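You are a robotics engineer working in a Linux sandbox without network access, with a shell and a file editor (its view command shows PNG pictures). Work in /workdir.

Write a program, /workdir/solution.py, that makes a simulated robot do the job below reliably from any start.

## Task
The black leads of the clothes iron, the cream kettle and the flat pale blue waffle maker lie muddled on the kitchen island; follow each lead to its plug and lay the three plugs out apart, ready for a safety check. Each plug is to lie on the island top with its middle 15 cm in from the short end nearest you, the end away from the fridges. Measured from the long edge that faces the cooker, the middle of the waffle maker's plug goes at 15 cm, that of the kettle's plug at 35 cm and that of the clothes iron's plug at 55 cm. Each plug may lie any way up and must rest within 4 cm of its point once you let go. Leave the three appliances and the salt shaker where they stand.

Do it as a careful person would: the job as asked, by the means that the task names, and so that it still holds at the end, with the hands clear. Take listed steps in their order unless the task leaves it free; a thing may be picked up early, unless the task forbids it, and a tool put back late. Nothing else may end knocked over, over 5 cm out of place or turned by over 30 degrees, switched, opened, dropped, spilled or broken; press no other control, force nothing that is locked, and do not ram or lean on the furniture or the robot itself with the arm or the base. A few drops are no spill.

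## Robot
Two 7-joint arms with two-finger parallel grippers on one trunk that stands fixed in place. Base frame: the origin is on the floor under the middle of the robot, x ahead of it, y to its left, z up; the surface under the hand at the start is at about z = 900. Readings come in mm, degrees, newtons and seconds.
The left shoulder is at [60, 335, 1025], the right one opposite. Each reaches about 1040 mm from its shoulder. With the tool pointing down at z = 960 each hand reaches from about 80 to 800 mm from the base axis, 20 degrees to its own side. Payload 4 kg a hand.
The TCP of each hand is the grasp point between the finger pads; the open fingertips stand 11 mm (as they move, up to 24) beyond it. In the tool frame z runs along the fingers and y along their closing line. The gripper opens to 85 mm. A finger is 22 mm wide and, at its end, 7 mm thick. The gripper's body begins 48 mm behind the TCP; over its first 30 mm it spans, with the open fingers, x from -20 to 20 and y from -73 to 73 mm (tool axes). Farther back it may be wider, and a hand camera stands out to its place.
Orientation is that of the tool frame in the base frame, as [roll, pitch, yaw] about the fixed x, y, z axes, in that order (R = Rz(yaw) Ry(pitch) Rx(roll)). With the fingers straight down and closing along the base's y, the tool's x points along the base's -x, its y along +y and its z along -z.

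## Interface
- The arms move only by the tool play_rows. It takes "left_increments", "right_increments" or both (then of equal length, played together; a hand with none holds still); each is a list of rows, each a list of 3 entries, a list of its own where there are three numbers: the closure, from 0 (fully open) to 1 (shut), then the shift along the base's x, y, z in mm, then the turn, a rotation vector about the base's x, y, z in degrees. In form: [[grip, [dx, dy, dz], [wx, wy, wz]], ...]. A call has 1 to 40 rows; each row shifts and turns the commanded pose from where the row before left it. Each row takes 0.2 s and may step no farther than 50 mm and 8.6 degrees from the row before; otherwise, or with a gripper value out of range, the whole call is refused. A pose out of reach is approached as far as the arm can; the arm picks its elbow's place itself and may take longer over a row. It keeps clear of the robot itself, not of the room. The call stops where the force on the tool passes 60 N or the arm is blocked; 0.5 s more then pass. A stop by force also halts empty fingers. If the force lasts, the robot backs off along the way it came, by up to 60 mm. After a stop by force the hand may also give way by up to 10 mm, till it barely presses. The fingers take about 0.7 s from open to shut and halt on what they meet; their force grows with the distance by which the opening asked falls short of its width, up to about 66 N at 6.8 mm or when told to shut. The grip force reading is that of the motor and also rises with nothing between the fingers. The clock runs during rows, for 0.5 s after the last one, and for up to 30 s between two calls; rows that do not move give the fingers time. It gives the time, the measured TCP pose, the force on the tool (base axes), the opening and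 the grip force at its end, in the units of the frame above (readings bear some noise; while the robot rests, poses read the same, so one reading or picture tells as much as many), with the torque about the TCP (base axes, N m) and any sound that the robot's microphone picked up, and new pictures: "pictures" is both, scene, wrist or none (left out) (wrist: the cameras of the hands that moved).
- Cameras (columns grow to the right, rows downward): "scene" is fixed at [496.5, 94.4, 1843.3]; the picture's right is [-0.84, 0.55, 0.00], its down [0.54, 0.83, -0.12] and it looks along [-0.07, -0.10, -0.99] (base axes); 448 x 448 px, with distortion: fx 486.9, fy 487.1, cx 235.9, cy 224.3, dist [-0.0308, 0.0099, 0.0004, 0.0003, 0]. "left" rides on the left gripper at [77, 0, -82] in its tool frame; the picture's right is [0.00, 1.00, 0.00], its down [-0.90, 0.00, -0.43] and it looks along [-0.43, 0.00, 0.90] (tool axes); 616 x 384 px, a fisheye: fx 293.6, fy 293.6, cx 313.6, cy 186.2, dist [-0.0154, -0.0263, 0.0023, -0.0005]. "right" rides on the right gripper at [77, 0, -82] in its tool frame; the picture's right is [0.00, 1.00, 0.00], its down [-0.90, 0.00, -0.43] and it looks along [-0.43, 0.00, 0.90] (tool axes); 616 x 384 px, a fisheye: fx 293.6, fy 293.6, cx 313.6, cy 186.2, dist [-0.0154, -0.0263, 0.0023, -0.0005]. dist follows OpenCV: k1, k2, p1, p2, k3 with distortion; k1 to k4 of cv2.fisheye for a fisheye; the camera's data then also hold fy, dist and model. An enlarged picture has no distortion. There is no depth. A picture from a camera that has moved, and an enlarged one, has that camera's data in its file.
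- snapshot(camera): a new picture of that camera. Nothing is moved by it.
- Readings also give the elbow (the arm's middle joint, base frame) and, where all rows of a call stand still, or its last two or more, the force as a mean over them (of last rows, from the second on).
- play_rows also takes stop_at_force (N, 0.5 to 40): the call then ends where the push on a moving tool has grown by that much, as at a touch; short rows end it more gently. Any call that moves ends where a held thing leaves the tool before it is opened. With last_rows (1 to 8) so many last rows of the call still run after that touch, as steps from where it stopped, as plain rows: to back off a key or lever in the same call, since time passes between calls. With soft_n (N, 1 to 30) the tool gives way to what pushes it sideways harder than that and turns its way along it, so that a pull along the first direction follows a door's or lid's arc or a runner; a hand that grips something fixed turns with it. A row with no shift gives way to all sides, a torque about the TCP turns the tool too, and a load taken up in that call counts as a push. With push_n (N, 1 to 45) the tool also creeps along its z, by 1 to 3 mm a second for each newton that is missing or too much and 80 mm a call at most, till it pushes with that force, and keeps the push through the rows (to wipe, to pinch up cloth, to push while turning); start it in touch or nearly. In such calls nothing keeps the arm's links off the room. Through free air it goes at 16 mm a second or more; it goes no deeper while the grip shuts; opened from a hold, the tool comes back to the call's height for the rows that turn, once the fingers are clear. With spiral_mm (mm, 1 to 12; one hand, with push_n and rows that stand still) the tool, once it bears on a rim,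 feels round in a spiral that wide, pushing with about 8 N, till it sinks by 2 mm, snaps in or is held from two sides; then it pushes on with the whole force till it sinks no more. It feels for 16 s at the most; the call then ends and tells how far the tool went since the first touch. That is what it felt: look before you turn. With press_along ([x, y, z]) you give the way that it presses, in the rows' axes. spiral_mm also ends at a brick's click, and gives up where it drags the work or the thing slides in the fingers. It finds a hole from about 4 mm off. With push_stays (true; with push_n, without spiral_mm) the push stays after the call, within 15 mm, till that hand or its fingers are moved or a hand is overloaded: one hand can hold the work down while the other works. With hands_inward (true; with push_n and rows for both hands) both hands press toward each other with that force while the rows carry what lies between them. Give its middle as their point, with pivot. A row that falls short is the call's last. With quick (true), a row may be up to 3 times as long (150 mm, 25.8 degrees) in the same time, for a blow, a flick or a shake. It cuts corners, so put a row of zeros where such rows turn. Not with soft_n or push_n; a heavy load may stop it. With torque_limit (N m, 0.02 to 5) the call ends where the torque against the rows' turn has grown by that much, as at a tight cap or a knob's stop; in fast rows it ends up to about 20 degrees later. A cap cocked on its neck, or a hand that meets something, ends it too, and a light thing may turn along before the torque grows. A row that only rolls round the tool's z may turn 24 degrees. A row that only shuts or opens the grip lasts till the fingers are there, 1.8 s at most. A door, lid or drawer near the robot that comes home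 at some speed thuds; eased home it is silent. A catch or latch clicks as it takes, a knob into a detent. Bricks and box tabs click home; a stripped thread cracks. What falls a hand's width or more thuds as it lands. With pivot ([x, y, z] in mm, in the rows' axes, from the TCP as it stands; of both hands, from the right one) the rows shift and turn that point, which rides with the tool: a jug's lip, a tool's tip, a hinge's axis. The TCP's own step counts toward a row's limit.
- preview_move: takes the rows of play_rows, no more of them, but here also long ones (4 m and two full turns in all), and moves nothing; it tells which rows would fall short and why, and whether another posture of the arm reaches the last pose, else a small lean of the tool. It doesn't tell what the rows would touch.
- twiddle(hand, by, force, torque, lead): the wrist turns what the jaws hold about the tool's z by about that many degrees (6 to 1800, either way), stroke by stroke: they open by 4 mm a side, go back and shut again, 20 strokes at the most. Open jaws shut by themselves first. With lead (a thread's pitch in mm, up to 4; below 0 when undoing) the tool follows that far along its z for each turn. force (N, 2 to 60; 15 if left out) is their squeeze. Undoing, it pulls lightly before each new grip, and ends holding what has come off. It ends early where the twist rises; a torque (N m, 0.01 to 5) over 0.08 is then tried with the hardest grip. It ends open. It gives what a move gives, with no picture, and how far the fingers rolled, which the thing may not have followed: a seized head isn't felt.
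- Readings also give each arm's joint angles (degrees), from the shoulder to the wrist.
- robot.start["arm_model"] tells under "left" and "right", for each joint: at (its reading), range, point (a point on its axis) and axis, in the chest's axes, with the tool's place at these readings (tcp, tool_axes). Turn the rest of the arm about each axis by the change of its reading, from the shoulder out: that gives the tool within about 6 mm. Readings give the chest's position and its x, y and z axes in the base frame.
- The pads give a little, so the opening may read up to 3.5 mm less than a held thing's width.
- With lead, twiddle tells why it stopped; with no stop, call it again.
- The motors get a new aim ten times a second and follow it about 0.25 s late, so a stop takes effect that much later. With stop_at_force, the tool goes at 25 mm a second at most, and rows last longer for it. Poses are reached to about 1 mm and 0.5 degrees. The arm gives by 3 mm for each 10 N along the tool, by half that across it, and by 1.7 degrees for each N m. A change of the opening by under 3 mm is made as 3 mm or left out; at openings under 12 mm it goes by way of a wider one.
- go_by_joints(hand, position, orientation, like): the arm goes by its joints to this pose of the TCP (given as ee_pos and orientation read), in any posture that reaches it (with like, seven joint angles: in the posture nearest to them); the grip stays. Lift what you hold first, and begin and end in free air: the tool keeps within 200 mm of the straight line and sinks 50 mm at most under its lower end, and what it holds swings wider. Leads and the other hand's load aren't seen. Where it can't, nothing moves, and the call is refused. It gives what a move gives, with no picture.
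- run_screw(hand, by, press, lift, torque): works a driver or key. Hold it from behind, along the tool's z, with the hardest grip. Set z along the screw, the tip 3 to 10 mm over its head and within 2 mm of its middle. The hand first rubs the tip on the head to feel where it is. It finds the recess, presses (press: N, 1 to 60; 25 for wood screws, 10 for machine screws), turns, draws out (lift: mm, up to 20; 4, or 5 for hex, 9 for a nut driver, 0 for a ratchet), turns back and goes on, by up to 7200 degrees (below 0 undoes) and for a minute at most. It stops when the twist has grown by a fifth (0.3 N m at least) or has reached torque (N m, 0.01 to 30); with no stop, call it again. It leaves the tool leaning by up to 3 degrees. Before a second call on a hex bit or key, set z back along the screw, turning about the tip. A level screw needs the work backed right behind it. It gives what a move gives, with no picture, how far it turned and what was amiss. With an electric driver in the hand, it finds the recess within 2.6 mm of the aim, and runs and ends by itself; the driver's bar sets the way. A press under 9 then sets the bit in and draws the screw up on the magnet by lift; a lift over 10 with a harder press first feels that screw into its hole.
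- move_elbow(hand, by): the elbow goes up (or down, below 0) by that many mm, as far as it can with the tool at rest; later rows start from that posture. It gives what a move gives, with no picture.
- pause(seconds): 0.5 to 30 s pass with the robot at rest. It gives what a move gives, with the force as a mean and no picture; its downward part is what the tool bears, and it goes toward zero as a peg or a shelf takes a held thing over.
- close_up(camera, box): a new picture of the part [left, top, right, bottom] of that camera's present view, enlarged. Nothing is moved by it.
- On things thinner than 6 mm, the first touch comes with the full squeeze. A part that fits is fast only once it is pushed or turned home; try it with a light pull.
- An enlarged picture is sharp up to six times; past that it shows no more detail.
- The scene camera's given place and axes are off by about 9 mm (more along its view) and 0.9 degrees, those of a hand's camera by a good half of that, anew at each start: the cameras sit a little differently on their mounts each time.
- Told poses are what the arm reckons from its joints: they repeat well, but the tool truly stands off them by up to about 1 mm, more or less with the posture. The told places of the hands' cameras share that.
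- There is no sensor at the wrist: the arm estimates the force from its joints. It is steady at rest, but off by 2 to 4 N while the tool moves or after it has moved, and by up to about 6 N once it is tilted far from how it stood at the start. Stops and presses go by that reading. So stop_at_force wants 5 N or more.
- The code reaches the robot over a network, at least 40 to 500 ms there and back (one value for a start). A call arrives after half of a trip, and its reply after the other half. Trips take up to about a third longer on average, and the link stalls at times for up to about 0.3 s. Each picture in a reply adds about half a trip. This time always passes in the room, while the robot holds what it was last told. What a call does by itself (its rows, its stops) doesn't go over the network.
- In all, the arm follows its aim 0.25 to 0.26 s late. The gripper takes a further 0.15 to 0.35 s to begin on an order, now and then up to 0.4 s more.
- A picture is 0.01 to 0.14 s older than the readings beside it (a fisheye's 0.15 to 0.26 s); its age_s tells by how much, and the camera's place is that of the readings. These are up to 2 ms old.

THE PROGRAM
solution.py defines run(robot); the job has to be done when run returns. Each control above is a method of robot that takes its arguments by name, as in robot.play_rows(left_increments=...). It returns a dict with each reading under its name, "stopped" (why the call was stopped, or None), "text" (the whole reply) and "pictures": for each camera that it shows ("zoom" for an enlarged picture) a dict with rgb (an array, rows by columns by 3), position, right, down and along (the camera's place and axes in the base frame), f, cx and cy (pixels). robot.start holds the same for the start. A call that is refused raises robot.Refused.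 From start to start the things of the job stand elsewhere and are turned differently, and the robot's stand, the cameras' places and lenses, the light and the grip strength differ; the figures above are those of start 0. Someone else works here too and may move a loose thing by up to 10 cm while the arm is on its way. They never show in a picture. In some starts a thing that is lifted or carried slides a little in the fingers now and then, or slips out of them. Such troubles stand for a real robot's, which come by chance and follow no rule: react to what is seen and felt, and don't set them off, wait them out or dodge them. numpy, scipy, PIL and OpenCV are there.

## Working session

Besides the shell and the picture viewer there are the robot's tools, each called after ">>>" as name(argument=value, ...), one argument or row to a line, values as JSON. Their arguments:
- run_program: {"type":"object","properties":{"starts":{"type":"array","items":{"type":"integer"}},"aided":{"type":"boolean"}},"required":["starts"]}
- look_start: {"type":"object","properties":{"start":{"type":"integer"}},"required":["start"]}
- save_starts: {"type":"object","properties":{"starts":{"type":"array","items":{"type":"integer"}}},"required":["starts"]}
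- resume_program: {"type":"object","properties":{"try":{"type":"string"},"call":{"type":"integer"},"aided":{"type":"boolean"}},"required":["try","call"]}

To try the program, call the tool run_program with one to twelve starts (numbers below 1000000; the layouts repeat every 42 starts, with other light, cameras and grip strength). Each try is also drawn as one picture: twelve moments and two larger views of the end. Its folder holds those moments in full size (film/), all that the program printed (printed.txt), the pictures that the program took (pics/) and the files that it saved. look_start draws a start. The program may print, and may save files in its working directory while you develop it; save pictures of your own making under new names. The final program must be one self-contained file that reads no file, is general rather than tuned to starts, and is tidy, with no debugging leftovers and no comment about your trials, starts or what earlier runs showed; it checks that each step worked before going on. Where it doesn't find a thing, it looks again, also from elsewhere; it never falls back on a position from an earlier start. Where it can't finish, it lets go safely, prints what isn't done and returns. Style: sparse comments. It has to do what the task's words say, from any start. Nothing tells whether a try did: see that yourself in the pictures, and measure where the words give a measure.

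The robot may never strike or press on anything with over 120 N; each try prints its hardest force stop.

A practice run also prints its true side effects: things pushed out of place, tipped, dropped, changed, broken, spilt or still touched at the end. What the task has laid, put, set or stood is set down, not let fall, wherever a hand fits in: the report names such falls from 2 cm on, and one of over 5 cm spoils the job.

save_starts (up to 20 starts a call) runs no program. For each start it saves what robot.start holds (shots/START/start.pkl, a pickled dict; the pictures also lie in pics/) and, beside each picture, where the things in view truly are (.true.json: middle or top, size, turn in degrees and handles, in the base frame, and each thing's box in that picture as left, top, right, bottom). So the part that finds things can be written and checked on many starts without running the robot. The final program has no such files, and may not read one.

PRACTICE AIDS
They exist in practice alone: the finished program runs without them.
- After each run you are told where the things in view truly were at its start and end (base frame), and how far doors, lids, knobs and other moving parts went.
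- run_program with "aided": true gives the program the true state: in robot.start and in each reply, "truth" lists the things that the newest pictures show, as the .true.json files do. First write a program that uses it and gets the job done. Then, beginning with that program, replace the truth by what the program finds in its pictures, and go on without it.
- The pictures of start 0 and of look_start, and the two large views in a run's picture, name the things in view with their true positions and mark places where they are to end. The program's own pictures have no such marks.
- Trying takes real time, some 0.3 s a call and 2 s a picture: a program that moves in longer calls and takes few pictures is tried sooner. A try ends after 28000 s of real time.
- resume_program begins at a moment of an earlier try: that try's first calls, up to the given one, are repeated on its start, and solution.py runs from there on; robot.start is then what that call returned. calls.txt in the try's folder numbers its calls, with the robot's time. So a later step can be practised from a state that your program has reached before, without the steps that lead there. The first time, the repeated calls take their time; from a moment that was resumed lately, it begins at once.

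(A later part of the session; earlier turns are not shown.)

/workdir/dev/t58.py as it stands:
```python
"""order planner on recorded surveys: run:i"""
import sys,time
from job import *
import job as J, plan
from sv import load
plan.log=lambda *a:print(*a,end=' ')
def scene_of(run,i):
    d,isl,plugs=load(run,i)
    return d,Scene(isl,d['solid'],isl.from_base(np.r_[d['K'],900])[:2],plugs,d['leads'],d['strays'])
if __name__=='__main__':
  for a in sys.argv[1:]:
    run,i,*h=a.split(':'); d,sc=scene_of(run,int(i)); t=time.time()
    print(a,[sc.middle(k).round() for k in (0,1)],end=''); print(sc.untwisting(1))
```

```bash
cd /workdir/dev; cat plan.py
```

```text
from rods import *

NAMES = ("waffle maker", "kettle", "clothes iron")
GOALS = np.array([(150.0, 150), (150, 350), (150, 550)])
HOVER = 70.0
UP = np.array([0, 0, 1.0, 0, 0, 0])
# The leads may behave like any of these: stiffness (N mm^2), and the curvature (1/mm) beyond which they take a set.
CORDS = np.array([(4000, 0.007), (6000, 0.012), (17000, 0.011)])
# A swing: how far the plug overshoots (turn, u, v), what share of that shift stays, the plug's spin,
# what share of the spin is done half-way, and how far the path bulges there (u, v).
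SWING_RANGE = np.array([(-110, -120, -120, 0, -300, 0, -110, -110), (110, 120, 120, 0.5, 300, 0.9, 110, 110)])
SWING_SPREAD = np.array([20, 20, 20, 0.1, 18, 0.15, 22, 22])
Grip = collections.namedtuple("Grip", "cost hand pose width widest opening")
Load = collections.namedtuple("Load", "kind by_lead anchor axes hops")
Carry = collections.namedtuple("Carry", "cost load grip poses swing rebound tug")


def level_normal(direction):
    return unit(np.cross(direction, (0, 0, 1)))


def crossings(first, second):
    """Where two curves cross, seen from above: the sense of each crossing and whether the first lies on top."""
    def cross(a, b):
        return a[..., 0] * b[..., 1] - a[..., 1] * b[..., 0]

    a, b, offset = np.diff(first, axis=0)[:, None], np.diff(second, axis=0)[None], second[None, :-1] - first[:-1, None]
    area = cross(a, b) + 1e-9
    s, t = cross(offset, b) / area, cross(offset, a) / area
    i, j = np.nonzero((s >= 0) & (s < 1) & (t >= 0) & (t < 1) & (abs(area) > 1e-6))
    return np.sign(area[i, j]), s[i, j] * a[i, 0, 2] - t[i, j] * b[0, j, 2] > offset[i, j, 2]


def clasps(first, second):
    sense, above = crossings(first, second)
    return min(abs(sense[above].sum()), abs(sense[~above].sum()))


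def hooks(waffle, kettle):
    """How often the two short leads stay hooked together when their plugs are lifted out in the better order."""
    def lifted(curve, kind, height):
        return np.vstack([curve, (*curve[-1, :2], height), (-500, GOALS[kind, 1], height)])

    return min(clasps(lifted(waffle, WAFFLE, 500), lifted(kettle, KETTLE, height)) for height in (490, 510))


def cover(points, centre):
    """From 0 to 1, how much these points of leads are in the way of a hand that takes a plug from above."""
    offset = points - centre[..., None, :]
    return (((55 - norm(offset[..., :2])) / 30).clip(0, 1) * (offset[..., 2] / 15 + 0.7).clip(0, 1)).max(-1, initial=0)


def remoteness(error):
    return 40 * error ** 2 / (error ** 2 + 900)


class Scene:
    """What a survey found, in the island's axes."""

    def __init__(self, island, solid, kettle, plugs, leads, strays, margin=0.0):
        self.island, self.kettle, self.plugs, self.leads, self.strays, self.margin = island, kettle, plugs, leads, strays, margin
        self.solid = spatial.cKDTree(solid)
        self.loose = spatial.cKDTree(np.vstack([leads, (0, 0, -1000)]))

    def certainty(self):
        """One for each plug found, and up to one more as the naming is plainly better than any other."""
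        return sum(plug is not None for plug in self.plugs) + min(self.margin / 15, 1)

    def crowding(self, poses):
        """Above 0 where the hand comes near an appliance, the top or a standing loop; about 1 at a touch."""
        balls = self.island.from_base(hand_balls(poses))
        hard = self.solid.query(balls, distance_upper_bound=90)[0] - HAND[:, 3]
        hard[..., 6:] = np.minimum(hard[..., 6:], balls[..., 6:, 2] - HAND[6:, 3] - 20)
        soft = (self.loose.query(balls[..., 4:, :], distance_upper_bound=70)[0] - HAND[4:, 3]).min(-1)
        return (1 - hard.min(-1) / 22).clip(min=0) ** 2 + 0.15 * (1 - soft / 8).clip(0, 2)

    def appliances(self):
        """Points on the kettle and on the waffle maker, in the base frame."""
        points = self.solid.data
        near = norm(points[:, :2] - self.kettle) < 100
        kettle, waffle = near & (points[:, 2] > 120), ~near & (points[:, 1] < self.kettle[1] - 90)
        return [self.island.to_base(points[part]) for part in (kettle, waffle)]

    def middle(self, kind):
        """The middle of body and pins, seen from above."""
        return self.plugs[kind].points(np.array([0, 0, -9.5]))[:2]

    def error(self, kind):
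        """How far a plug is from its point; infinite where it is missing or its lead holds it clear of the top."""
        plug = self.plugs[kind]
        lying = plug and (plug.points(FEET[:, :3])[:, 2] - FEET[:, 3]).min() < 10
        return norm(self.middle(kind) - GOALS[kind]) if lying else np.inf

    def plug_grips(self, kind):
        """Ways to take a plug: across its body, by its faces or by its sleeve."""
        plug = self.plugs[kind]
        x, y, z = plug.axes.T
        holds = [(abs(shift) * 0.5, plug.centre + shift * y, x, 36, 56) for shift in (0, -8, 8, 15)]
        holds += [(14, plug.centre - 13 * y, z, 23, 60), (30 + 60 * abs(y[2]), plug.points(SLEEVE), level_normal(y), 11, 34)]
        return self.grips(holds, plug)

    def grips(self, holds, own=None):
        """Hand poses for holds (cost, place, closing line, width, opening), the best first."""
        island, found = self.island, []
        bodies = [plug.points(BALLS[:, :3] * 1.1) for plug in self.plugs if plug and plug is not own]
        pitch, roll, depth = grid(range(-40, 41, 10), range(-24, 25, 8), (13, 7, 2)).reshape(-1, 3).T
        for cost, spot, across, width, opening in holds:
            along = turn(across * pitch[:, None]) @ unit((0, 0, -1) + across * across[2])
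            axes = np.stack([np.cross(across, along), across + 0 * along, along], -1) @ turn(roll[:, None] * (1, 0, 0))
            tip, lean = spot + axes[..., 2] * depth[:, None], np.degrees(np.arccos(-axes[:, 2, 2]))
            floor = tip[:, 2] - 11 * abs(axes[:, 2, 0]) - (opening / 2 + 7) * abs(axes[:, 2, 1])
            leads, risk = self.leads[norm(self.leads - spot) > 22 * (width < 12)], 0
            for others, weight in ((np.vstack([leads, *bodies]), 1), (self.strays, 0.2)):
                a, b, c = np.moveaxis((others[norm(others - spot) < 100] - tip[:, None]) @ axes, -1, 0)
                pinch = np.minimum.reduce([18 - abs(a), abs(b) - width / 2 + 6, opening / 2 + 14 - abs(b), 7 - c])
                throat = np.minimum(16 - abs(a), -depth[:, None] - c) * (abs(b) < width / 2)
                snag = throat.clip(0, 6) * np.interp(-c, (35, 55), (2.5, 9))
                risk = np.maximum(risk, weight * (pinch.clip(0, 9) ** 2 + snag).max(1, initial=0))
            total = cost + risk + 0.7 * (13 - depth) + 0.15 * lean + (0.1 * abs(roll) if width < 12 else 0.05 * roll ** 2)
            keep = (lean < 48) & (floor > 2)
            tcp = island.to_base(tip - axes[..., 2] * finger_tip(width))[keep]
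            widest = np.where((width == 23) | (width == 36) & (risk < 1), 46, width + 2.5 + (width == 36) * abs(roll) / 3.5)
            for hand, flip in itertools.product(SIDE, (0, 180)) if keep.any() else ():
                poses = pose_of(hand, tcp, island.axes.T @ axes[keep] @ turn([0, 0, flip]))
                found += [Grip(price, hand, pose, width, most, opening) for price, pose, most
                          in zip(total[keep] + self.awkwardness(hand, poses), poses, widest[keep])]
        return sorted(found, key=lambda grip: grip.cost)

    def awkwardness(self, hand, poses):
        return 80 * np.maximum(strain(hand, poses), strain(hand, drawn_back(poses, HOVER))) + 100 * self.crowding(poses)

    def squeeze(self, kind, way, obstacles):
        """How much too near a path comes to the other plugs, the appliances, the rim and the end of the lead's reach."""
        points = between(way, 10)
        gaps = [norm(points - other) - 62 for other in obstacles]
        gaps.append(self.solid.query(np.column_stack([points, np.full(len(points), 60)]))[0] - 45)
        if kind != IRON:
            gaps.append(0.92 * (LENGTHS[kind] + 33) - norm(points - self.plugs[kind].lead[-1, :2]))
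        gaps.append(np.minimum.reduce([points[:, 0], points[:, 1], WIDTH - points[:, 1]]) - 60)
        return sum((min(gap[0], 0) - gap.min()).clip(min=0) for gap in gaps)

    def ways(self, kind, start, target, obstacles):
        """Paths over the top, straight or round another plug, each with its cost."""
        side = turn([0, 0, 90])[:2, :2] @ unit(target - start)
        beside = [other + d * side for other in obstacles if norm(other - (start + target) / 2) < norm(target - start) / 2 + 70
                  for d in (-85, 85)]
        ways = [np.array([start, target])] + [np.array([start, via, target]) for via in beside + [(start + target) / 2 - (70, 0)]]
        costs = [0.02 * self.squeeze(kind, way, obstacles) ** 2 + 0.015 * norm(np.diff(way, axis=0)).sum() for way in ways]
        return [(costs[i], ways[i]) for i in np.argsort(costs)[:4]]

    def next_move(self, effort, curves=None, height=200):
        """(cost, plug, way) of the first carry in the order that brings the plugs home with the fewest leads hooked together."""
        curves = curves or {kind: plug.curve() for kind, plug in enumerate(self.plugs) if plug}
        if not effort:
            return self.muddle(curves), None, None
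        options = []
        for kind in effort:
            rest = [curves[other] for other in curves if other != kind]
            later = {other: effort[other] for other in effort if other != kind}
            pinned = sum((~crossings(curves[kind], curve)[1]).sum() * (1 if curve[-1, 2] < 200 else 0.2) for curve in rest)
            price = 35 * min(pinned, 2) + effort[kind] * (1 if height == 200 else 0.3)
            for toll, way in self.ways(kind, curves[kind][-1, :2], GOALS[kind], [curve[-1, :2] for curve in rest]):
                after = {**curves, kind: np.vstack([curves[kind], np.column_stack([way, np.full(len(way), height)])])}
                options.append((price + toll + self.next_move(later, after, height + 20)[0], kind, way))
        return min(options, key=lambda option: option[0])

    @staticmethod
    def muddle(curves):
        return sum(20 * clasps(curves[a], curves[b]) if b == IRON else 60 * hooks(curves[a], curves[b])
                   for a, b in itertools.combinations(curves, 2))

    def untwisting(self, least):
        """To untwist the short leads, their plugs hop over each other in turn: the next plug and its way, or None."""
        if not all(plug and plug.traced for plug in self.plugs[:IRON]):
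            return None
        curves = [plug.curve() for plug in self.plugs[:IRON]]
        sense, above = crossings(*(np.vstack([curve, curve[-1] - (0, 0, 100), curve[-1] - (700, 0, 100)]) for curve in curves))
        twist = sense[above].sum() - sense[~above].sum()
        back, end = (1, GOALS[WAFFLE, 1]) if twist > 0 else (-1, GOALS[KETTLE, 1])
        room = [back * (curve[-1, 1] - end) for curve in curves]
        under, top = np.argsort(room).tolist()
        log('   twist', twist, np.round(room))  #dbg
        if abs(twist) == 1:
            kind, u, offset = top, 150, np.clip(room[under] - 75, -70, 0)
        elif room[under] > 120:
            kind, u, offset = top, 150, min(room[under] - 75, 80)
        else:
            kind, u, offset = (under, 205, 150) if room[top] > 188 else (top, 150, 250)
        return (kind, np.array([self.middle(kind), (u, end + back * offset)])) if abs(twist) >= least else None

    def free_spot(self, kind, aim):
        """A spot close to the aim where no lead would lie under the plug."""
        staying = self.leads[spatial.cKDTree(self.plugs[kind].lead[:90]).query(self.leads)[0] > 4]
        if not len(staying):
            return aim
        offsets = np.vstack([(0, 0), 6 * circle(12)[:, :2], 12 * circle(12)[:, :2]])
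        gap = spatial.cKDTree(staying[:, :2]).query(aim + offsets)[0]
        return aim + offsets[(0.6 * norm(offsets) + (22 - gap).clip(min=0)).argmin()]

    def put(self, load, hand, first, spot, spin, keep, outward):
        """The hand's poses with the load over the spot and spun round; they keep a share of their lean, and lean outward."""
        island, last = self.island, first.copy()
        last[:, 3] += spin
        last[:, 4:] = keep[:, None] * first[:, 4:] @ turn([0, 0, spin])[:2, :2].T
        last[:, 4:] += outward[:, None] * level_normal(island.to_base([*spot, 0]) - shoulder(hand))[:2]
        change = island.axes @ tool_axes(last) @ tool_axes(first).transpose(0, 2, 1) @ island.axes.T
        held = change @ (island.from_base(first[:, :3]) - load.anchor)[..., None]
        last[:, :3] = island.to_base((*spot, 18 if load.by_lead else load.anchor[2]) + held[..., 0])
        return last, change @ load.axes

    def carry(self, load, way, grips, swing):
        """The handiest grip for this swing, and the hand's poses from there to the release."""
        further, past, (stay, spin, early), bulge = swing[0], swing[1:3], swing[3:6], swing[6:]
        way = np.array([way[0], (way[1] if len(way) > 2 else way.mean(0)) + bulge, way[-1] + past, way[-1] + stay * past])
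        others = [plug.centre[:2] for kind, plug in enumerate(self.plugs)
                  if plug and (kind != load.kind or load.by_lead) and not load.hops]
        share, lift, found = np.array([[0], [early], [1]]), np.clip(60 - load.anchor[2], 18, 35) + 12 * load.hops, []
        for hand in SIDE:
            own = [grip for grip in grips if grip.hand == hand][:40]
            pick, keep, outward = grid(range(len(own)), (1, 0.5, 0), (0, 15)).reshape(-1, 3).T
            own = [own[int(i)] for i in pick]
            first = np.array([grip.pose for grip in own])
            peak, _ = self.put(load, hand, first, way[-2], spin + further, keep, outward)
            last, axes = self.put(load, hand, first, way[-1], spin, keep, outward)
            roll, pitch = np.degrees(np.arcsin(axes[:, 2, :2].clip(-1, 1))).T
            total = (np.array([grip.cost for grip in own]) + 0.01 * abs(first[:, 3] - PARK[hand][3]) + 0.05 * norm(last[:, 4:])
                     + 0.5 * abs(roll - np.degrees(np.arcsin(load.axes[2, 0]))) + 0.3 * (abs(pitch - 10) - 20).clip(min=0)
                     + 80 * strain(hand, np.array([peak, last, drawn_back(last, HOVER)])).max(0))
            for i in np.argsort(total)[[0, 2, 6, 14, 30]]:
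                poses = first[i] + share * (peak[i] - first[i])
                poses[:, :2] += (way[:-1] - way[0] - share * (way[-2] - way[0])) @ self.island.axes[:2, :2]
                poses = np.vstack([first[i], np.vstack([poses, last[i]]) + lift * UP, last[i]])
                swept = between([drawn_back(first[i], HOVER), *poses, drawn_back(last[i], HOVER)], 7)
                found.append((total[i] + 80 * strain(hand, swept).max() + 100 * self.crowding(swept).max(), own[i], poses))
        cost, grip, poses = min(found, key=lambda entry: entry[0])
        cost += 0.02 * self.squeeze(load.kind, way, others) ** 2 + 0.015 * (abs(spin) + abs(further) + norm(past) + norm(bulge))
        return Carry(cost, load, grip, poses, swing, None, 0 if load.kind == IRON else np.inf)

    def rehearse(self, carries, aims, cords):
        """Plays carries of one load through with a model of the leads, and adds to their cost what comes of them."""
        bound = min(carry.cost for carry in carries) + 50
        load, carries = carries[0].load, [carry for carry in carries if carry.cost < bound]
        plugs = {kind: plug for kind, plug in enumerate(self.plugs) if plug and plug.traced}
        count = int(max(norm(np.diff(carry.poses, axis=0)).sum() for carry in carries) / 12) + 2
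        poses = np.repeat([resample(carry.poses, count) for carry in carries], len(cords), 0).swapaxes(0, 1)
        axes, places = self.island.axes @ tool_axes(poses), self.island.from_base(poses[..., None, :3])
        hands = places[0] + GRIPPER[:, :6].reshape(-1, 3) @ axes[0].swapaxes(-1, -2)
        rods = Rods(plugs, self.kettle, self.plugs[WAFFLE].lead[-1, 0] if WAFFLE in plugs else np.inf,
                    np.tile(cords, (len(carries), 1)), load, hands.reshape(len(hands), -1, 2, 3))
        path = places + (rods.points()[1][:, rods.handle] - places[0]) @ axes[0] @ axes.swapaxes(-1, -2)
        path = np.concatenate([path, path[[-1] * 3]])
        if not load.by_lead:
            clearance = (path[..., 2] - FEET[:, 3]).min(-1, keepdims=True)
            path[..., 2] -= np.concatenate([clearance[:-3].clip(max=0), clearance[-3:]])
        tug = np.sort([rods.step(step) for step in path[1:]][2:-3], 0)[-2]
        before = rods.points()[1][:, rods.feet[load.kind]]
        rods.let_go()
        for _ in range(22):
            rods.step()
        joints, balls, starts, ends = rods.points()
        after, excess = balls[:, rods.feet[load.kind]], (tug - 2.5).clip(0, 12)
        cost = 0.2 * norm(after - before).max(1) + 5 * excess + 0.5 * excess ** 2
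        cost += 0.3 * (10 - joints[..., :2]).clip(min=0).max((1, 2)) + 0.1 * (joints[..., 2] - 50).clip(min=0).max(1)
        cost += 10 * ((rods.corners() - 0.6).clip(min=0) ** 2).sum(1)
        leads = np.concatenate([starts, (starts + ends) / 2], 1)
        for kind, own in rods.feet.items():
            centre, error = balls[:, own][:, :8].mean(1), norm(balls[:, own, :2].mean(1) - aims[kind])
            hindrance = cover(leads[:, np.tile(rods.clear_of[kind], 2)], centre)
            hindrance += (1 - self.solid.query(centre + 30 * UP[:3])[0] / 80).clip(min=0)
            cost += (1 + hindrance) * remoteness(error) + 0.2 * error + (95 - centre[:, :2].min(1)).clip(min=0)
        if WAFFLE in plugs and KETTLE in plugs:
            cost += 30 * np.array([hooks(*pair) for pair in zip(rods.curves(WAFFLE), rods.curves(KETTLE))])
        turned = wrap(bearing(FEET[:, 1] @ after) - bearing(FEET[:, 1] @ before))
        rebound = np.column_stack([turned, (after - before).mean(1)[:, :2]]).reshape(len(carries), -1, 3)
        if SHOW: SHOW.append((carries, joints, balls, rods, cost.reshape(len(carries), -1), tug.reshape(len(carries), -1), rebound))  #dbg
        return [carry._replace(cost=carry.cost + price.mean(), rebound=back.mean(0), tug=pull.max())
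                for carry, price, back, pull in zip(carries, np.split(cost, len(carries)), rebound, np.split(tug, len(carries)))]

    def handling(self, kind, way, hops, grips, cords, past, dice):
        """A lead springs back unless it is first bent further than it is to stay; this searches for the right swing."""
        plug, aims = self.plugs[kind], GOALS.copy()
        load, aims[kind] = Load(kind, False, np.r_[self.middle(kind), plug.centre[2]], plug.axes, hops), way[-1]
        swings = np.array([(0, *past, 0.3, spin, 0.3, 0, 0) for spin in range(-270, 271, 30)])
        if not plug.traced:
            carries = [self.carry(load, way, grips, swing) for swing in swings]
            return min(carries, key=lambda carry: carry.cost + 0.15 * abs(carry.swing[4]))
        swings = np.tile(swings, (3, 1))
        swings[:, 0] += 0.3 * swings[:, 4]
        swings[:, 1:3] += 40 * unit(way[-1] - way[-2]) * (not past.any())
        varied = swings[len(swings) // 3:]
        varied += dice.normal(size=varied.shape) * SWING_SPREAD * (1, 1, 1, 1, 1, 1, 2.5, 2.5)
        tried = []
        for parents, children in ((14, 3), (8, 5), (5, 7), (2, 12), (0, 0)):
            tried += self.rehearse([self.carry(load, way, grips, swing.clip(*SWING_RANGE)) for swing in swings], aims, cords)
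            tried.sort(key=lambda carry: carry.cost)
            unlike = [carry for i, carry in enumerate(tried)
                      if sum(abs(carry.swing[4] - better.swing[4]) < 45 for better in tried[:i]) < 2]
            swings = [carry.swing - np.r_[carry.rebound, [0] * 5] * dice.uniform(0.5, 1.8)
                      + dice.normal(size=8) * SWING_SPREAD * min(child, 1)
                      for carry in unlike[:parents] for child in range(children)]
        return tried[0]

    def uncovering(self, kind, cords):
        """The best way to take hold of a lead that stands over this plug and lay it aside, or None."""
        centre, holds, found = self.plugs[kind].centre, [], []
        for owner, plug in enumerate(self.plugs):
            if plug and (plug.traced or owner == IRON) and cover(plug.lead[6 * (owner == kind):], centre) > 0.3:
                for i in range(10, len(plug.lead) - 10, 4):
                    spot, tangent = plug.lead[i], unit(plug.lead[i - 2] - plug.lead[i + 2])
                    if spot[2] > 18 and norm((spot - centre)[:2]) < 90 and abs(tangent[2]) < 0.8:
                        across = level_normal(tangent)
                        load = Load(owner, True, spot, np.column_stack([across, tangent, np.cross(across, tangent)]), False)
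                        holds.append((self.grips([(0, spot, across, 7, 30)]), load))
        for grips, load in sorted([hold for hold in holds if hold[0]], key=lambda hold: hold[0][0].cost)[:4]:
            targets = np.vstack([centre[:2] + reach * circle(12)[:, :2] for reach in (75, 110, 145)])
            targets = targets[(norm(targets - load.anchor[:2]) < 170) & (targets[:, 0] < centre[0] + 40)]
            carries = [self.carry(load, np.array([load.anchor[:2], target]), grips, np.array([0, 0, 0, 0, spin, 0.4, 0, 0]))
                       for target in targets for spin in (-45, 0, 45)]
            if load.kind == IRON:
                errors = np.array([min(self.error(other), 200) for other in (WAFFLE, KETTLE)])
                rest = (remoteness(errors) + 0.2 * errors).sum()
                found += [carry._replace(cost=carry.cost + rest + 0.1 * norm(carry.poses[-1] - carry.poses[0]))
                          for carry in carries]
            elif carries:
                found += self.rehearse(carries, GOALS, cords)
        return min(found, key=lambda carry: carry.cost, default=None)
SHOW = []  #dbg
```

```bash
cd /workdir/dev; export OMP_NUM_THREADS=1 OPENBLAS_NUM_THREADS=1; python t64.py 031_start115; head -c 600 ../runs/031_start115/calls.txt; echo; wc -l ../runs/031_start115/calls.txt; cat ../runs/031_start115/printed.txt; grep -n "class Watch" -A45 *.py | grep -v "^base" | head -70
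```

```text
168 5.2 | 183 20.5 | 196 22.3 | 207 28.6 | 338 29.8 | 
zooms [18, 59, 97, 139, 238, 277, 317, 367, 453, 456]
1 7.9 s play_rows
2 13.3 s play_rows
3 16.2 s play_rows
4 19.6 s play_rows
5 22.4 s play_rows
6 25.9 s play_rows
7 29.0 s play_rows
8 33.2 s play_rows
9 35.9 s play_rows
10 39.6 s play_rows
11 47.3 s go_by_joints
12 47.6 s close_up
13 48.1 s close_up
14 69.6 s snapshot
15 74.4 s play_rows
16 76.4 s play_rows
17 78.3 s play_rows
18 81.1 s play_rows
19 82.9 s play_rows
20 85.2 s play_rows
21 87.8 s play_rows
22 90.3 s play_rows
23 92.7 s play_rows
24 95.0 s play_rows
25 96.1 s play_rows
26 98.7 s play_rows
27 100.3 s play_rows
28 101.3 s play_rows
29 103.0 s play_rows
30 105.2 s play_rows
31 107
438 ../runs/031_start115/calls.txt
The three plugs lie at their points.
room.py:91:class Watch:
room.py-92-    """Tells from the scene camera whether appliances, each given by points on it, have begun to slide."""
room.py-93-
room.py-94-    def __init__(self, view, appliances):
room.py-95-        self.grey, self.spots, self.shift = cv2.cvtColor(view.rgb, cv2.COLOR_RGB2GRAY), [], 0.0
room.py-96-        for points in filter(len, appliances):
room.py-97-            self.spots.append(cv2.goodFeaturesToTrack(self.grey, 30, 0.02, 5, mask=cv2.erode(view.silhouette(points), disc(4))))
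room.py-98-
room.py-99-    def slid(self, picture):
room.py-100-        """Whether one has gone some pixels further; spots that the arm hides are left out."""
room.py-101-        grey, before = cv2.cvtColor(picture["rgb"], cv2.COLOR_RGB2GRAY), self.shift
room.py-102-        for spots in self.spots:
room.py-103-            if spots is not None:
room.py-104-                moved, found, error = cv2.calcOpticalFlowPyrLK(self.grey, grey, spots, None, winSize=(13, 13), maxLevel=2)
room.py-105-                plain = ((found > 0) & (error < 9)).ravel()
room.py-106-                if plain.sum() >= 6 and np.median(norm(moved - spots)[plain]) > before + 3:
room.py-107-                    self.shift = np.median(norm(moved - spots)[plain])
room.py-108-                DETAIL.append((int(plain.sum()), round(float(np.median(norm(moved - spots)[plain])), 1) if plain.any() else -1))  #dbg
room.py-109-        return self.shift > before
room.py-110-DETAIL = []  #dbg
```

```bash
cd /workdir/dev; export OMP_NUM_THREADS=1 OPENBLAS_NUM_THREADS=1; ls ../runs/031_start115/pics | sed -n 1,2000p | grep png | awk -F_ '$1>=139 && $1<=240' | tr '\n' ' '; python t64.py 031_start115 143 148 152 156 160 163 165 168 172 176 180 183 188 192 196 200 204 207 212 216 220 224
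```

```text
139_zoom.png 140_zoom.png 141_scene.png 142_right.png 147_scene.png 148_scene.png 149_scene.png 150_scene.png 151_scene.png 152_scene.png 153_scene.png 154_scene.png 155_scene.png 156_scene.png 159_scene.png 160_scene.png 161_scene.png 163_scene.png 165_scene.png 166_scene.png 167_scene.png 168_scene.png 171_scene.png 172_scene.png 173_scene.png 174_scene.png 175_scene.png 176_scene.png 177_scene.png 178_scene.png 179_scene.png 180_scene.png 181_scene.png 182_scene.png 183_scene.png 186_scene.png 187_scene.png 188_scene.png 189_scene.png 190_scene.png 191_scene.png 192_scene.png 193_scene.png 194_scene.png 195_scene.png 196_scene.png 197_scene.png 200_scene.png 201_scene.png 202_scene.png 203_scene.png 204_scene.png 205_scene.png 206_scene.png 207_scene.png 208_scene.png 211_scene.png 212_scene.png 213_scene.png 214_scene.png 215_scene.png 216_scene.png 217_scene.png 218_scene.png 219_scene.png 220_scene.png 221_scene.png 222_scene.png 223_scene.png 224_scene.png 225_scene.png 226_scene.png 227_scene.png 228_right.png 229_right.png 230_right.png 231_right.png 232_left.png 232_right.png 233_left.png 234_left.png 235_left.png 238_zoom.png 239_zoom.png 240_scene.png 168 5.2 | 183 20.5 | 196 22.3 | 207 28.6 | 338 29.8 | 
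zooms [18, 59, 97, 139, 238, 277, 317, 367, 453, 456]
```

View /workdir/view/a.png

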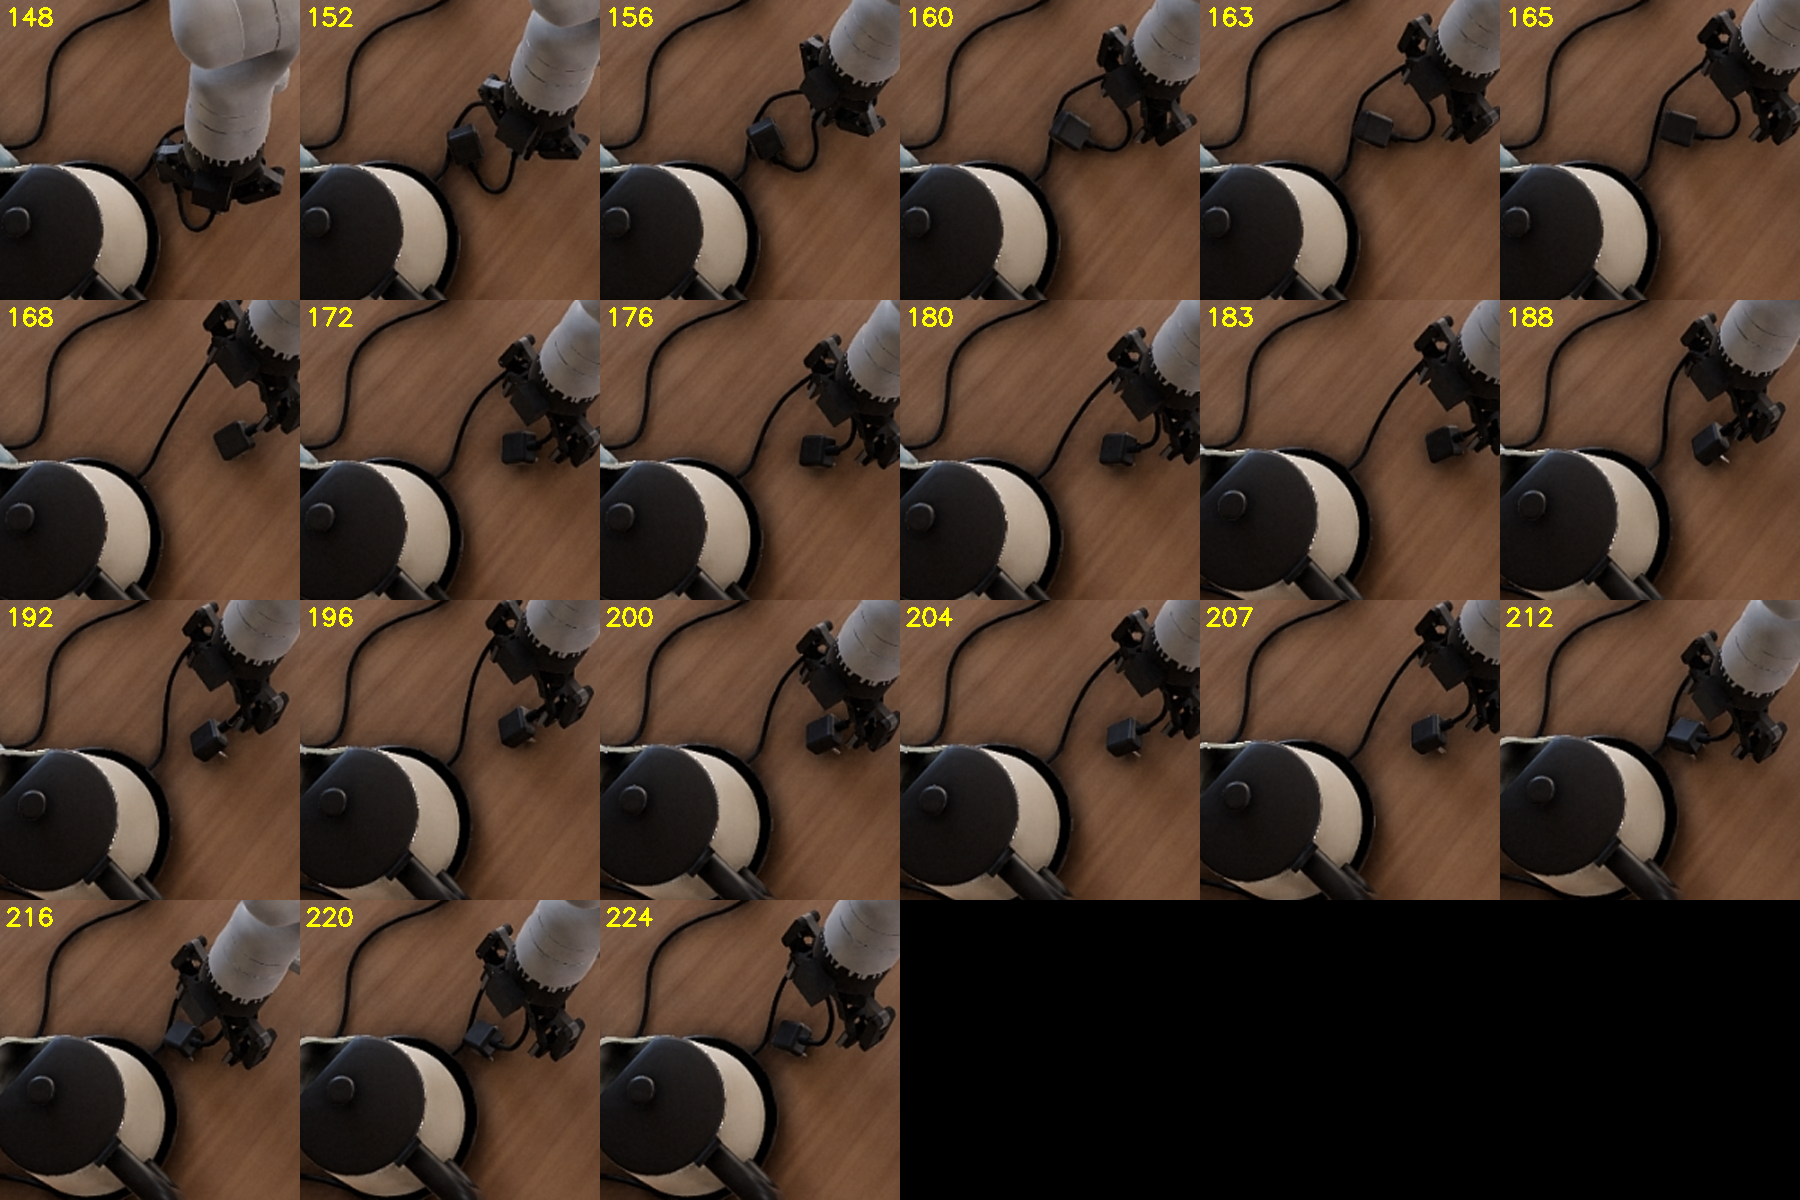

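View /workdir/runs/031_start115/pics/139_zoom.png

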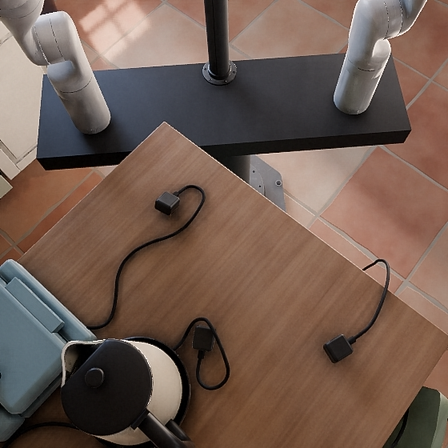

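View /workdir/runs/031_start115/pics/142_right.png

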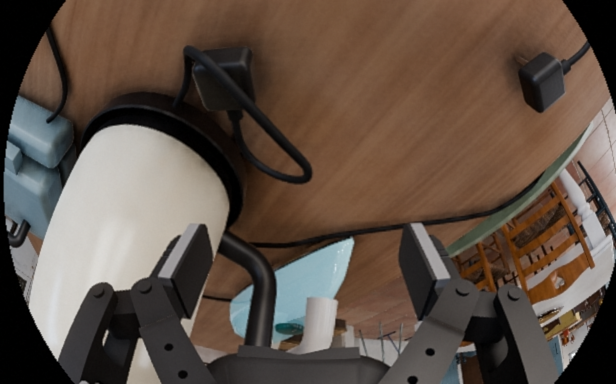

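```bash
cd /workdir/runs; for d in $(ls -d 01[5-9]_* 02[0-8]_*); do if grep -q CAUGHT $d/printed.txt; then echo "== $d"; grep -n -B9 -A6 CAUGHT $d/printed.txt | grep -E "MOVE|cost|CAUGHT|SLIDE|free|set |stopped" | cut -c1-220; fi; done; echo; for d in $(ls -d 02[0-8]_*); do grep -h "MOVE.*LEAD" $d/printed.txt | cut -c1-8 | sed "s/^/$d /"; done | sort | uniq -c
```

```text
== 020_start31
1-   SLIDE 35.09065
2:   CAUGHT      w( 151, 143, 19) y -50 t 28 k( 195, 418, 28) y -99 t 46 i( 145, 552, 21) y -20 t 10 [ 7. 82.  5.] t482 {'kettle': 45, 'kettle base': 51, 'kettle lid': 49}
3-   free        w( 151, 143, 19) y -50 t 28 k( 197, 425, 21) y 177 t  3 i( 145, 552, 21) y -20 t 10 [ 7. 89.  5.] t496 {'kettle': 45, 'kettle base': 51, 'kettle lid': 49}
== 027_start73
2:[ 8. 19.  2.] surveys 7 {'LEAD': 3, 'CAUGHT': 3, 'SLIDE': 3, 'MOVE': 6} {'kettle lid': 19, 'kettle': 19, 'kettle base': 25, 'kettle switch': 19} t826 real 2725

      1 021_start17 [ 2. 20.
      1 021_start31 [ 6. 11.
      1 021_start37 [13. 31.
      1 023_start53 [61.  7.
      1 024_start71 [ 6. 17.
      1 027_start59 [ 4. 18.
      1 027_start95 [ 5.  6.
      1 028_start79 [ 6. 22.
```

```bash
cd /workdir/dev; cat rods.py; cat t63.py; cat dbg.py | head -120
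```

```text
from arms import *

LINK = 28.0
# Balls (x, y, z, radius, weight in N) on which a plug rests, and capsules (two ends, radius) by which it meets the leads.
FEET = np.array([(14.5 * x, 16.5 * y, 8 * z, 3.5, 0.056) for x in (-1, 1) for y in (-1, 1) for z in (-1, 1)]
                + [(6.3 * x, 2.2 * y, -30.5, 1, 0) for x in (-1, 1) for y in (-1, 1)])
SHELL = np.array([(0, -33, 1, 0, -20, 1, 5), (-7, -9, 0, -7, 9, 0, 11.5), (7, -9, 0, 7, 9, 0, 11.5),
                  (-5, 0, -26, 5, 0, -26, 5)], float)
GRIPPER = np.array([(0, -20, 12, 0, -36, -45, 10), (0, 20, 12, 0, 36, -45, 10), (0, -45, -68, 0, 45, -68, 23)], float)
LEAD_WEIGHT, LEAD_FRICTION, PLUG_FRICTION = 6e-4, 0.75, 0.42


def skew(v):
    return (v @ np.cross(np.eye(3)[None], np.eye(3)[:, None]).reshape(3, 9)).reshape(*v.shape, 3)


def cross(a, b):
    return a[..., [1, 2, 0]] * b[..., [2, 0, 1]] - a[..., [2, 0, 1]] * b[..., [1, 2, 0]]


def rotate(by, v):
    """Turns vectors by small rotation vectors (radians)."""
    half = cross(by, v)
    return v + (half + 0.5 * cross(by, half)) / (1 + 0.25 * dot(by, by))[..., None]


def resample(curve, count, measure=1.0):
    along = np.r_[0, np.cumsum(norm(np.diff(curve * measure, axis=0)))]
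    return np.column_stack([np.interp(np.linspace(0, along[-1], count), along, values) for values in curve.T])


def levers(points):
    """What turns a body's spin and shift into the motion of these points."""
    return np.concatenate([-skew(points), np.broadcast_to(np.eye(3), (*points.shape, 3))], -1)


def contact(gap, normal, move, stretch, load, friction, hardness, play):
    """Stiffness matrix, force and hardness of contacts that are expected to move like this."""
    slip = stretch + move - normal * dot(normal, stretch + move)[..., None]
    hard = hardness * ((gap + dot(normal, move) < 0) | (load > 0))
    grip = friction * load / np.maximum(norm(slip), play)
    matrix = (hard - grip)[..., None, None] * normal[..., None] * normal[..., None, :] + grip[..., None, None] * np.eye(3)
    return matrix, -(hard * gap)[..., None] * normal - grip[..., None] * stretch, hard


class Rods:
    """Leads as chains of links, in one copy for each cord (stiffness, limit of its spring) and hand (ends of its capsules)."""

    def __init__(self, plugs, kettle, waffle, cords, load, hands):
        self.kettle, self.waffle = kettle, waffle
        self.stiffness, self.limit = cords[:, :1] / LINK, cords[:, 1:] * LINK
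        links, roots, owner, balls, shells, self.feet = [], [], [], [], [], {}
        for kind, plug in plugs.items():
            nodes = resample(plug.lead[::-1], round(STEP * len(plug.lead) / LINK) + 1)
            for link in np.diff(nodes, axis=0):
                balls.append((len(links), link, LEAD_RADIUS, LEAD_WEIGHT * norm(link), LEAD_FRICTION, 0.1))
                shells.append((len(links), np.zeros(3), link, LEAD_RADIUS))
                links.append(link)
            self.feet[kind] = slice(len(balls), len(balls) + len(FEET))
            balls += [(len(links), plug.points(foot[:3]) - nodes[-1], *foot[3:], PLUG_FRICTION, 0.6) for foot in FEET]
            shells += [(len(links), *(plug.points(shell[:6].reshape(2, 3)) - nodes[-1]), shell[6]) for shell in SHELL]
            if kind == load.kind:
                held = norm((nodes[1:] + nodes[:-1]) / 2 - load.anchor).argmin() if load.by_lead else len(nodes) - 1
                link, hands = len(roots) + held, hands - nodes[held]
                self.hand, self.handle = slice(len(shells), len(shells) + len(GRIPPER)), self.feet[kind]
                shells += [(link, *ends, radius) for ends, radius in zip(hands[0], GRIPPER[:, 6])]
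                if load.by_lead:
                    self.handle = slice(len(balls), len(balls) + 8)
                    balls += [(link, load.anchor + corner - nodes[held], -1000, 0, 0, 0) for corner in FEET[:8, :3]]
            links.append(plug.centre - nodes[-1])
            roots += [nodes[0]] * len(nodes)
            owner += [kind] * len(nodes)
        self.roots, self.owner, owner, n = np.array(roots), np.array(owner), np.array(owner), len(links)
        ball_link, ball_arms, self.radius, self.weight, self.friction, self.hardness = map(np.array, zip(*balls))
        shell_link, starts, ends, self.thickness = map(np.array, zip(*shells))
        self.link, self.parts = np.r_[np.arange(n), ball_link, shell_link, shell_link], np.cumsum([n, len(balls), len(shells)])
        self.moves = np.tril(owner[:, None] == owner).astype(float)
        self.ball_moves, self.shell_moves = self.moves[ball_link], self.moves[shell_link]
        self.upper = np.kron(self.moves.T - 0.5 * np.eye(n), np.ones((3, 3)))
        cord = self.thickness == LEAD_RADIUS
        self.clear_of = {kind: cord & (shell_link != ball_link[own.start] - 1) for kind, own in self.feet.items()}
        apart = (owner[shell_link, None] != owner[shell_link]) | (abs(shell_link - shell_link[:, None]) > 1)
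        self.pairs = np.nonzero(np.triu(apart))
        self.arms = np.tile(np.vstack([links, ball_arms, starts, ends]), (len(cords), 1, 1))
        for end in (0, 1):
            self.arms[:, self.parts[1 + end]:][:, self.hand] = hands[:, :, end]
        self.bend, self.speed = np.zeros((2, len(cords), n, 3))
        self.stretch, self.load = np.zeros((len(cords), 2, len(balls), 3)), np.zeros((len(cords), 2, len(balls)))
        self.rub = np.zeros((len(cords), len(shells)))

    def points(self):
        """Joints, balls, and the two ends of the capsules."""
        links = self.arms[:, :self.parts[0]]
        joints = self.roots + self.moves @ links - links
        return joints, *np.split(joints[:, self.link] + self.arms, self.parts, 1)[1:]

    def curves(self, kind):
        """Each copy of this lead, from its far end to the plug's centre."""
        links, roots = self.arms[:, :self.parts[0]][:, self.owner == kind], self.roots[self.owner == kind]
        return roots[0] + np.cumsum(np.pad(links, ((0, 0), (1, 0), (0, 0))), 1)

    def corners(self):
        """The angles between successive links."""
        tangent = unit(self.arms[:, :self.parts[0]])
        return np.arccos(dot(tangent[:, 1:], tangent[:, :-1]).clip(-1, 1)) * np.diag(self.moves, -1)

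    def fixtures(self, balls):
        """Gaps and normals to the top, and to the nearest appliance."""
        out, z, up = (balls - (*self.kettle, 0)) * (1, 1, 0), balls[..., 2], np.array([0, 0, 1.0])
        radius, out = norm(out), unit(out)
        edge = np.stack([radius - 86, z - 19], -1)
        rim = unit(np.where(edge.max(-1, keepdims=True) > 0, edge.clip(min=0), edge == edge.max(-1, keepdims=True)))
        gaps = np.stack([dot(rim, edge) - 4, radius - kettle_radius(z), self.waffle + 4 - balls[..., 0]])
        normals = np.stack([rim[..., :1] * out + rim[..., 1:] * up, out, 0 * out - (1, 0, 0)])
        normal = np.take_along_axis(normals, gaps.argmin(0)[None, ..., None], 0)[0]
        return np.stack([z, gaps.min(0)], 1) - self.radius, np.stack([0 * normal + up, normal], 1)

    def meetings(self, starts, ends, count):
        """The pairs of capsules that come nearest to each other: their indices, gap, normal and place."""
        middles, size, (a, b) = (starts + ends) / 2, norm(ends[0] - starts[0]) / 2 + self.thickness, self.pairs
        squares, products = dot(middles, middles), middles @ middles.transpose(0, 2, 1)
        far = np.sqrt(abs(squares[:, a] + squares[:, b] - 2 * products[:, a, b])) - size[a] - size[b]
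        near = np.argpartition(far, 3 * count, 1)[:, :3 * count]
        rows, a, b = np.arange(len(starts))[:, None], a[near], b[near]
        p, d, q, e = starts[rows, a], (ends - starts)[rows, a], starts[rows, b], (ends - starts)[rows, b]
        dd, ee, de, dr, er = dot(d, d), dot(e, e), dot(d, e), dot(d, q - p), dot(e, q - p)
        s = ((dr * ee - er * de) / (dd * ee - de ** 2 + 1e-6)).clip(0, 1)
        t = ((s * de - er) / ee).clip(0, 1)
        p, q = p + ((t * de + dr) / dd).clip(0, 1)[..., None] * d, q + t[..., None] * e
        gap = norm(p - q) - self.thickness[a] - self.thickness[b]
        near = np.argsort(gap, 1)[:, :count]
        return [values[rows, near] for values in (a, b, gap, unit(p - q), (p + q) / 2)]

    def springiness(self, bend, tangent):
        """Matrices that keep the part of each joint's turn that springs back: the twist, and the bend up to its limit."""
        axial = tangent[..., None] * tangent[..., None, :]
        share = np.minimum(self.limit / (norm(cross(bend, tangent)) + 1e-9), 1)
        return share[..., None, None] * (np.eye(3) - axial), axial

    def let_go(self):
        self.speed[:], self.thickness[self.hand] = 0, -1000

    def step(self, aim=None):
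        """One step towards balance, with the balls of the held part drawn to `aim`; returns the hand's force."""
        joints, balls, starts, ends = self.points()
        count, n = joints.shape[:2]
        rows, tangent = np.arange(count)[:, None], unit(self.arms[:, :n])
        screws, lever = np.concatenate([np.broadcast_to(np.eye(3), (count, n, 3, 3)), skew(joints)], 2), levers(balls)
        wide = screws.transpose(0, 2, 1, 3).reshape(count, 6, 3 * n)
        gap, normal = self.fixtures(balls)
        a, b, pair_gap, pair_normal, place = self.meetings(starts, ends, 4 * len(self.feet) + 1)
        sign = np.repeat(self.shell_moves[a] - self.shell_moves[b], 3, -1)
        across = (levers(place).reshape(count, -1, 6) @ wide).reshape(count, -1, 3, 3 * n) * sign[:, :, None]
        flat = across.reshape(count, -1, 3 * n).transpose(0, 2, 1)
        pair_load = np.minimum(self.rub[rows, a], self.rub[rows, b]) * (pair_gap < 0.3)
        drag, pull = 0.005 * self.weight, self.weight[:, None] * (0, 0, -1) + 0 * balls
        if aim is not None:
            drag[self.handle] += 2
            pull[:, self.handle] += 2 * (aim - balls[:, self.handle])

        def moved(change):
            twist = self.ball_moves @ (screws @ change[..., None])[..., 0]
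            return twist[..., 3:] + cross(twist[..., :3], balls), (across @ change.reshape(count, 1, -1, 1))[..., 0]

        change = self.speed
        move, pair_move = moved(change)
        for _ in range(2):
            matrix, force, hard = contact(gap, normal, move[:, None], self.stretch, self.load, self.friction, self.hardness, 0.7)
            matrix, force = matrix.sum(1) + drag[:, None, None] * np.eye(3), force.sum(1) + pull
            beyond = self.ball_moves.T @ (lever.transpose(0, 1, 3, 2) @ matrix @ lever).reshape(count, -1, 36)
            beyond = (beyond.reshape(count, n, 6, 6) @ screws).transpose(0, 2, 1, 3).reshape(count, 6, -1)
            system = (wide.transpose(0, 2, 1) @ beyond) * self.upper
            system = system + system.transpose(0, 2, 1)
            bending, twisting = self.springiness(self.bend + change, tangent)
            spring = self.stiffness[..., None, None] * (bending + 10 * twisting)
            system.reshape(count, n, 3, n, 3)[:, np.arange(n), :, np.arange(n)] += np.swapaxes(spring + 0.3 * np.eye(3), 0, 1)
            wrench = self.ball_moves.T @ np.concatenate([cross(balls, force), force], -1)
            torque = wrench[..., :3] + cross(wrench[..., 3:], joints) - (spring @ self.bend[..., None])[..., 0]
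            matrix, force, pair_hard = contact(pair_gap, pair_normal, pair_move, 0 * pair_move, pair_load, 0.5, 1.0, 0.15)
            system += flat @ (matrix @ across).reshape(count, -1, 3 * n)
            torque = torque.reshape(count, -1, 1) + flat @ force.reshape(count, -1, 1)
            change = np.linalg.solve(system, torque).reshape(count, n, 3)
            move, pair_move = moved(change)
            self.load = (-hard * (gap + dot(normal, move[:, None]))).clip(min=0)
            pair_load = (-pair_hard * (pair_gap + dot(pair_normal, pair_move))).clip(min=0)
        tug = 0 if aim is None else 2 * norm((aim - (balls + move)[:, self.handle]).sum(1))
        turns = self.moves @ change
        scale = 1 / np.maximum(norm(move).max(1) / 16, norm(turns).max(1) / 0.45).clip(min=1)[:, None, None]
        self.speed, turns, move = change * scale, turns * scale, move * scale
        self.arms = rotate(turns[:, self.link], self.arms)
        bend = self.bend + self.speed
        self.bend = rotate(turns - self.speed / 2, (sum(self.springiness(bend, tangent)) @ bend[..., None])[..., 0])
        slip = self.stretch + move[:, None]
        slip -= normal * dot(normal, slip)[..., None]
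        self.stretch = slip * ((self.load > 0) * 0.7 / np.maximum(norm(slip), 0.7))[..., None]
        self.rub[:] = 0
        for side in (a, b):
            np.maximum.at(self.rub, (rows, side), pair_load)
        self.rub = ndimage.maximum_filter1d(self.rub, 3)
        return tug
"""choose() on recorded surveys: run:i"""
from t58 import *
J.log=lambda *a:print(*a)
for a in sys.argv[1:]:
    run,i=a.split(':'); d,sc=scene_of(run,int(i))
    class R: start={}
    j=Job(R); j.scene=sc; j.island=sc.island; t=time.time()
    j.choose(j.astray(29)); print('%.0fs'%(time.time()-t))
import pickle as _pickle, time as _time


class _Dbg:
    N = ['waffle iron plug', 'kettle base plug', 'iron plug']
    U = np.array([1, -1, 0]) / 2 ** .5
    V = np.array([1, 1, 0]) / 2 ** .5

    def __init__(s):
        s.T, s.T0, s.O, s.n, s.clock, s.t0, s.notes = {}, {}, None, 0, 0, _time.time(), []
        np.set_printoptions(linewidth=220, suppress=True)

    def log(s, *a):
        t = ' '.join(map(str, a))
        for k in ('FAILED', 'OFF', 'LEAD', 'PARK', 'CAUGHT', 'MOVE', 'left the tool', 'WRONG', 'MISSING', 'SLIDE'):
            if k in t: s.notes.append(k)
        with open('log.txt', 'a') as f: f.write(t + '\n')

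    def upd(s, r):
        s.clock = r.get('clock', s.clock)
        for t in r.get('truth') or ():
            s.T[t['name']] = t; s.T0.setdefault(t['name'], t)
        if s.O is None and 'island top' in s.T: s.O = np.array(s.T['island top']['top']) - 630 * s.U - 351 * s.V
        if s.O is None and 'kettle base' in s.T: s.O = np.array([*s.T['kettle base']['centre'][:2], 900]) - 419 * s.U - 336 * s.V

    def wrap(s, robot):
        s.robot = robot; s.upd(robot.start)

        class P:
            def __getattr__(self, k):
                f = getattr(robot, k)
                if k in ('start', 'Refused'): return f
                def g(**kw):
                    r = f(**kw); s.upd(r); return r
                return g
        return P()

    def uv(s, p):
        d = np.array(p) - s.O; return np.array([d @ s.U, d @ s.V, d[2]])

    def frame(s, isl):
        if s.O is None: return isl.origin.round(), round(isl.heading, 1)
        return [(s.uv(isl.to_base([150, v, 0]))[:2] - (150, v)).round().tolist() for v in (150, 550)]

    def kettle(s, k):
        return (k - s.T['kettle base']['centre'][:2]).round() if 'kettle base' in s.T else k.round()

    def errs(s):
        return np.array([norm(s.uv(s.T[n]['centre'])[:2] - g) for n, g in zip(s.N, GOALS)]).round()

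    def shifts(s):
        return {n: round(float(norm(np.array(t['centre']) - s.T0[n]['centre']))) for n, t in s.T.items()
                if 'centre' in t and 'plug' not in n and 'cord' not in n and norm(np.array(t['centre']) - s.T0[n]['centre']) > 2}

    act = None

    def show(s, tag):
        if s.act: s.act['stages'].append((tag.split()[0], s.job.arms.pose(s.act['hand']), {n: s.T.get(n) for n in s.N}, s.job.arms.reading[s.act['hand'] + '_opening']))
        if s.O is None: return s.log(tag, 't%.0f' % s.clock)
        s.log('%-14s' % tag, ' '.join('%s(%4d,%4d,%3d) y%4d t%3d' % (n[0], *s.uv(s.T[n]['centre']), wrap(s.T[n]['yaw'] + 135), s.T[n]['tilt']) for n in s.N), s.errs(), 't%.0f' % s.clock, s.shifts() or '')

    def survey(s, job, views, scene, tracer):
        msg = ''
        for k, (p, n) in enumerate(zip(scene.plugs, s.N)):
            if not p: msg += '| MISSING '; continue
            msg += '| %s m%d L%d ' % (scene.middle(k).round(), p.misfit, 5 * len(p.lead))
            if n in s.T:
                ax = scene.island.axes.T @ p.axes; e = norm(scene.island.to_base([*scene.middle(k), 0])[:2] - s.T[n]['centre'][:2])
                msg += 'e%d y%d t%d/%d %s' % (e, wrap(bearing(ax[:, 0]) - s.T[n]['yaw']), np.degrees(np.arccos(ax[2, 2])), s.T[n]['tilt'], 'WRONG ' * int(e > 25))
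        s.log('SURVEY %d margin %.0f' % (s.n, scene.margin), msg, 'strays', len(scene.strays))
        s.show('  truth')
        _pickle.dump(dict(pics=[dict(v.picture, cam=v.camera) for v in views], mounts=job.mounts, nudges=[v.nudge for v in views], O=s.O, K=job.kettle,
                          island=(job.island.origin[:2], job.island.heading), T=dict(s.T), solid=scene.solid.data, outlets=tracer.outlets,
                          plugs=[p and vars(p) for p in scene.plugs], leads=scene.leads, strays=scene.strays, act=s.act), open('s%d.pkl' % s.n, 'wb'))
        s.n += 1; s.act = None

    def finish(s):
        s.show('FINAL')
        print(s.errs() if s.O is not None else '', 'surveys', s.n, {k: s.notes.count(k) for k in set(s.notes)}, s.shifts(), 't%.0f real %.0f' % (s.clock, _time.time() - s.t0))


DBG = _Dbg()
log = DBG.log
```

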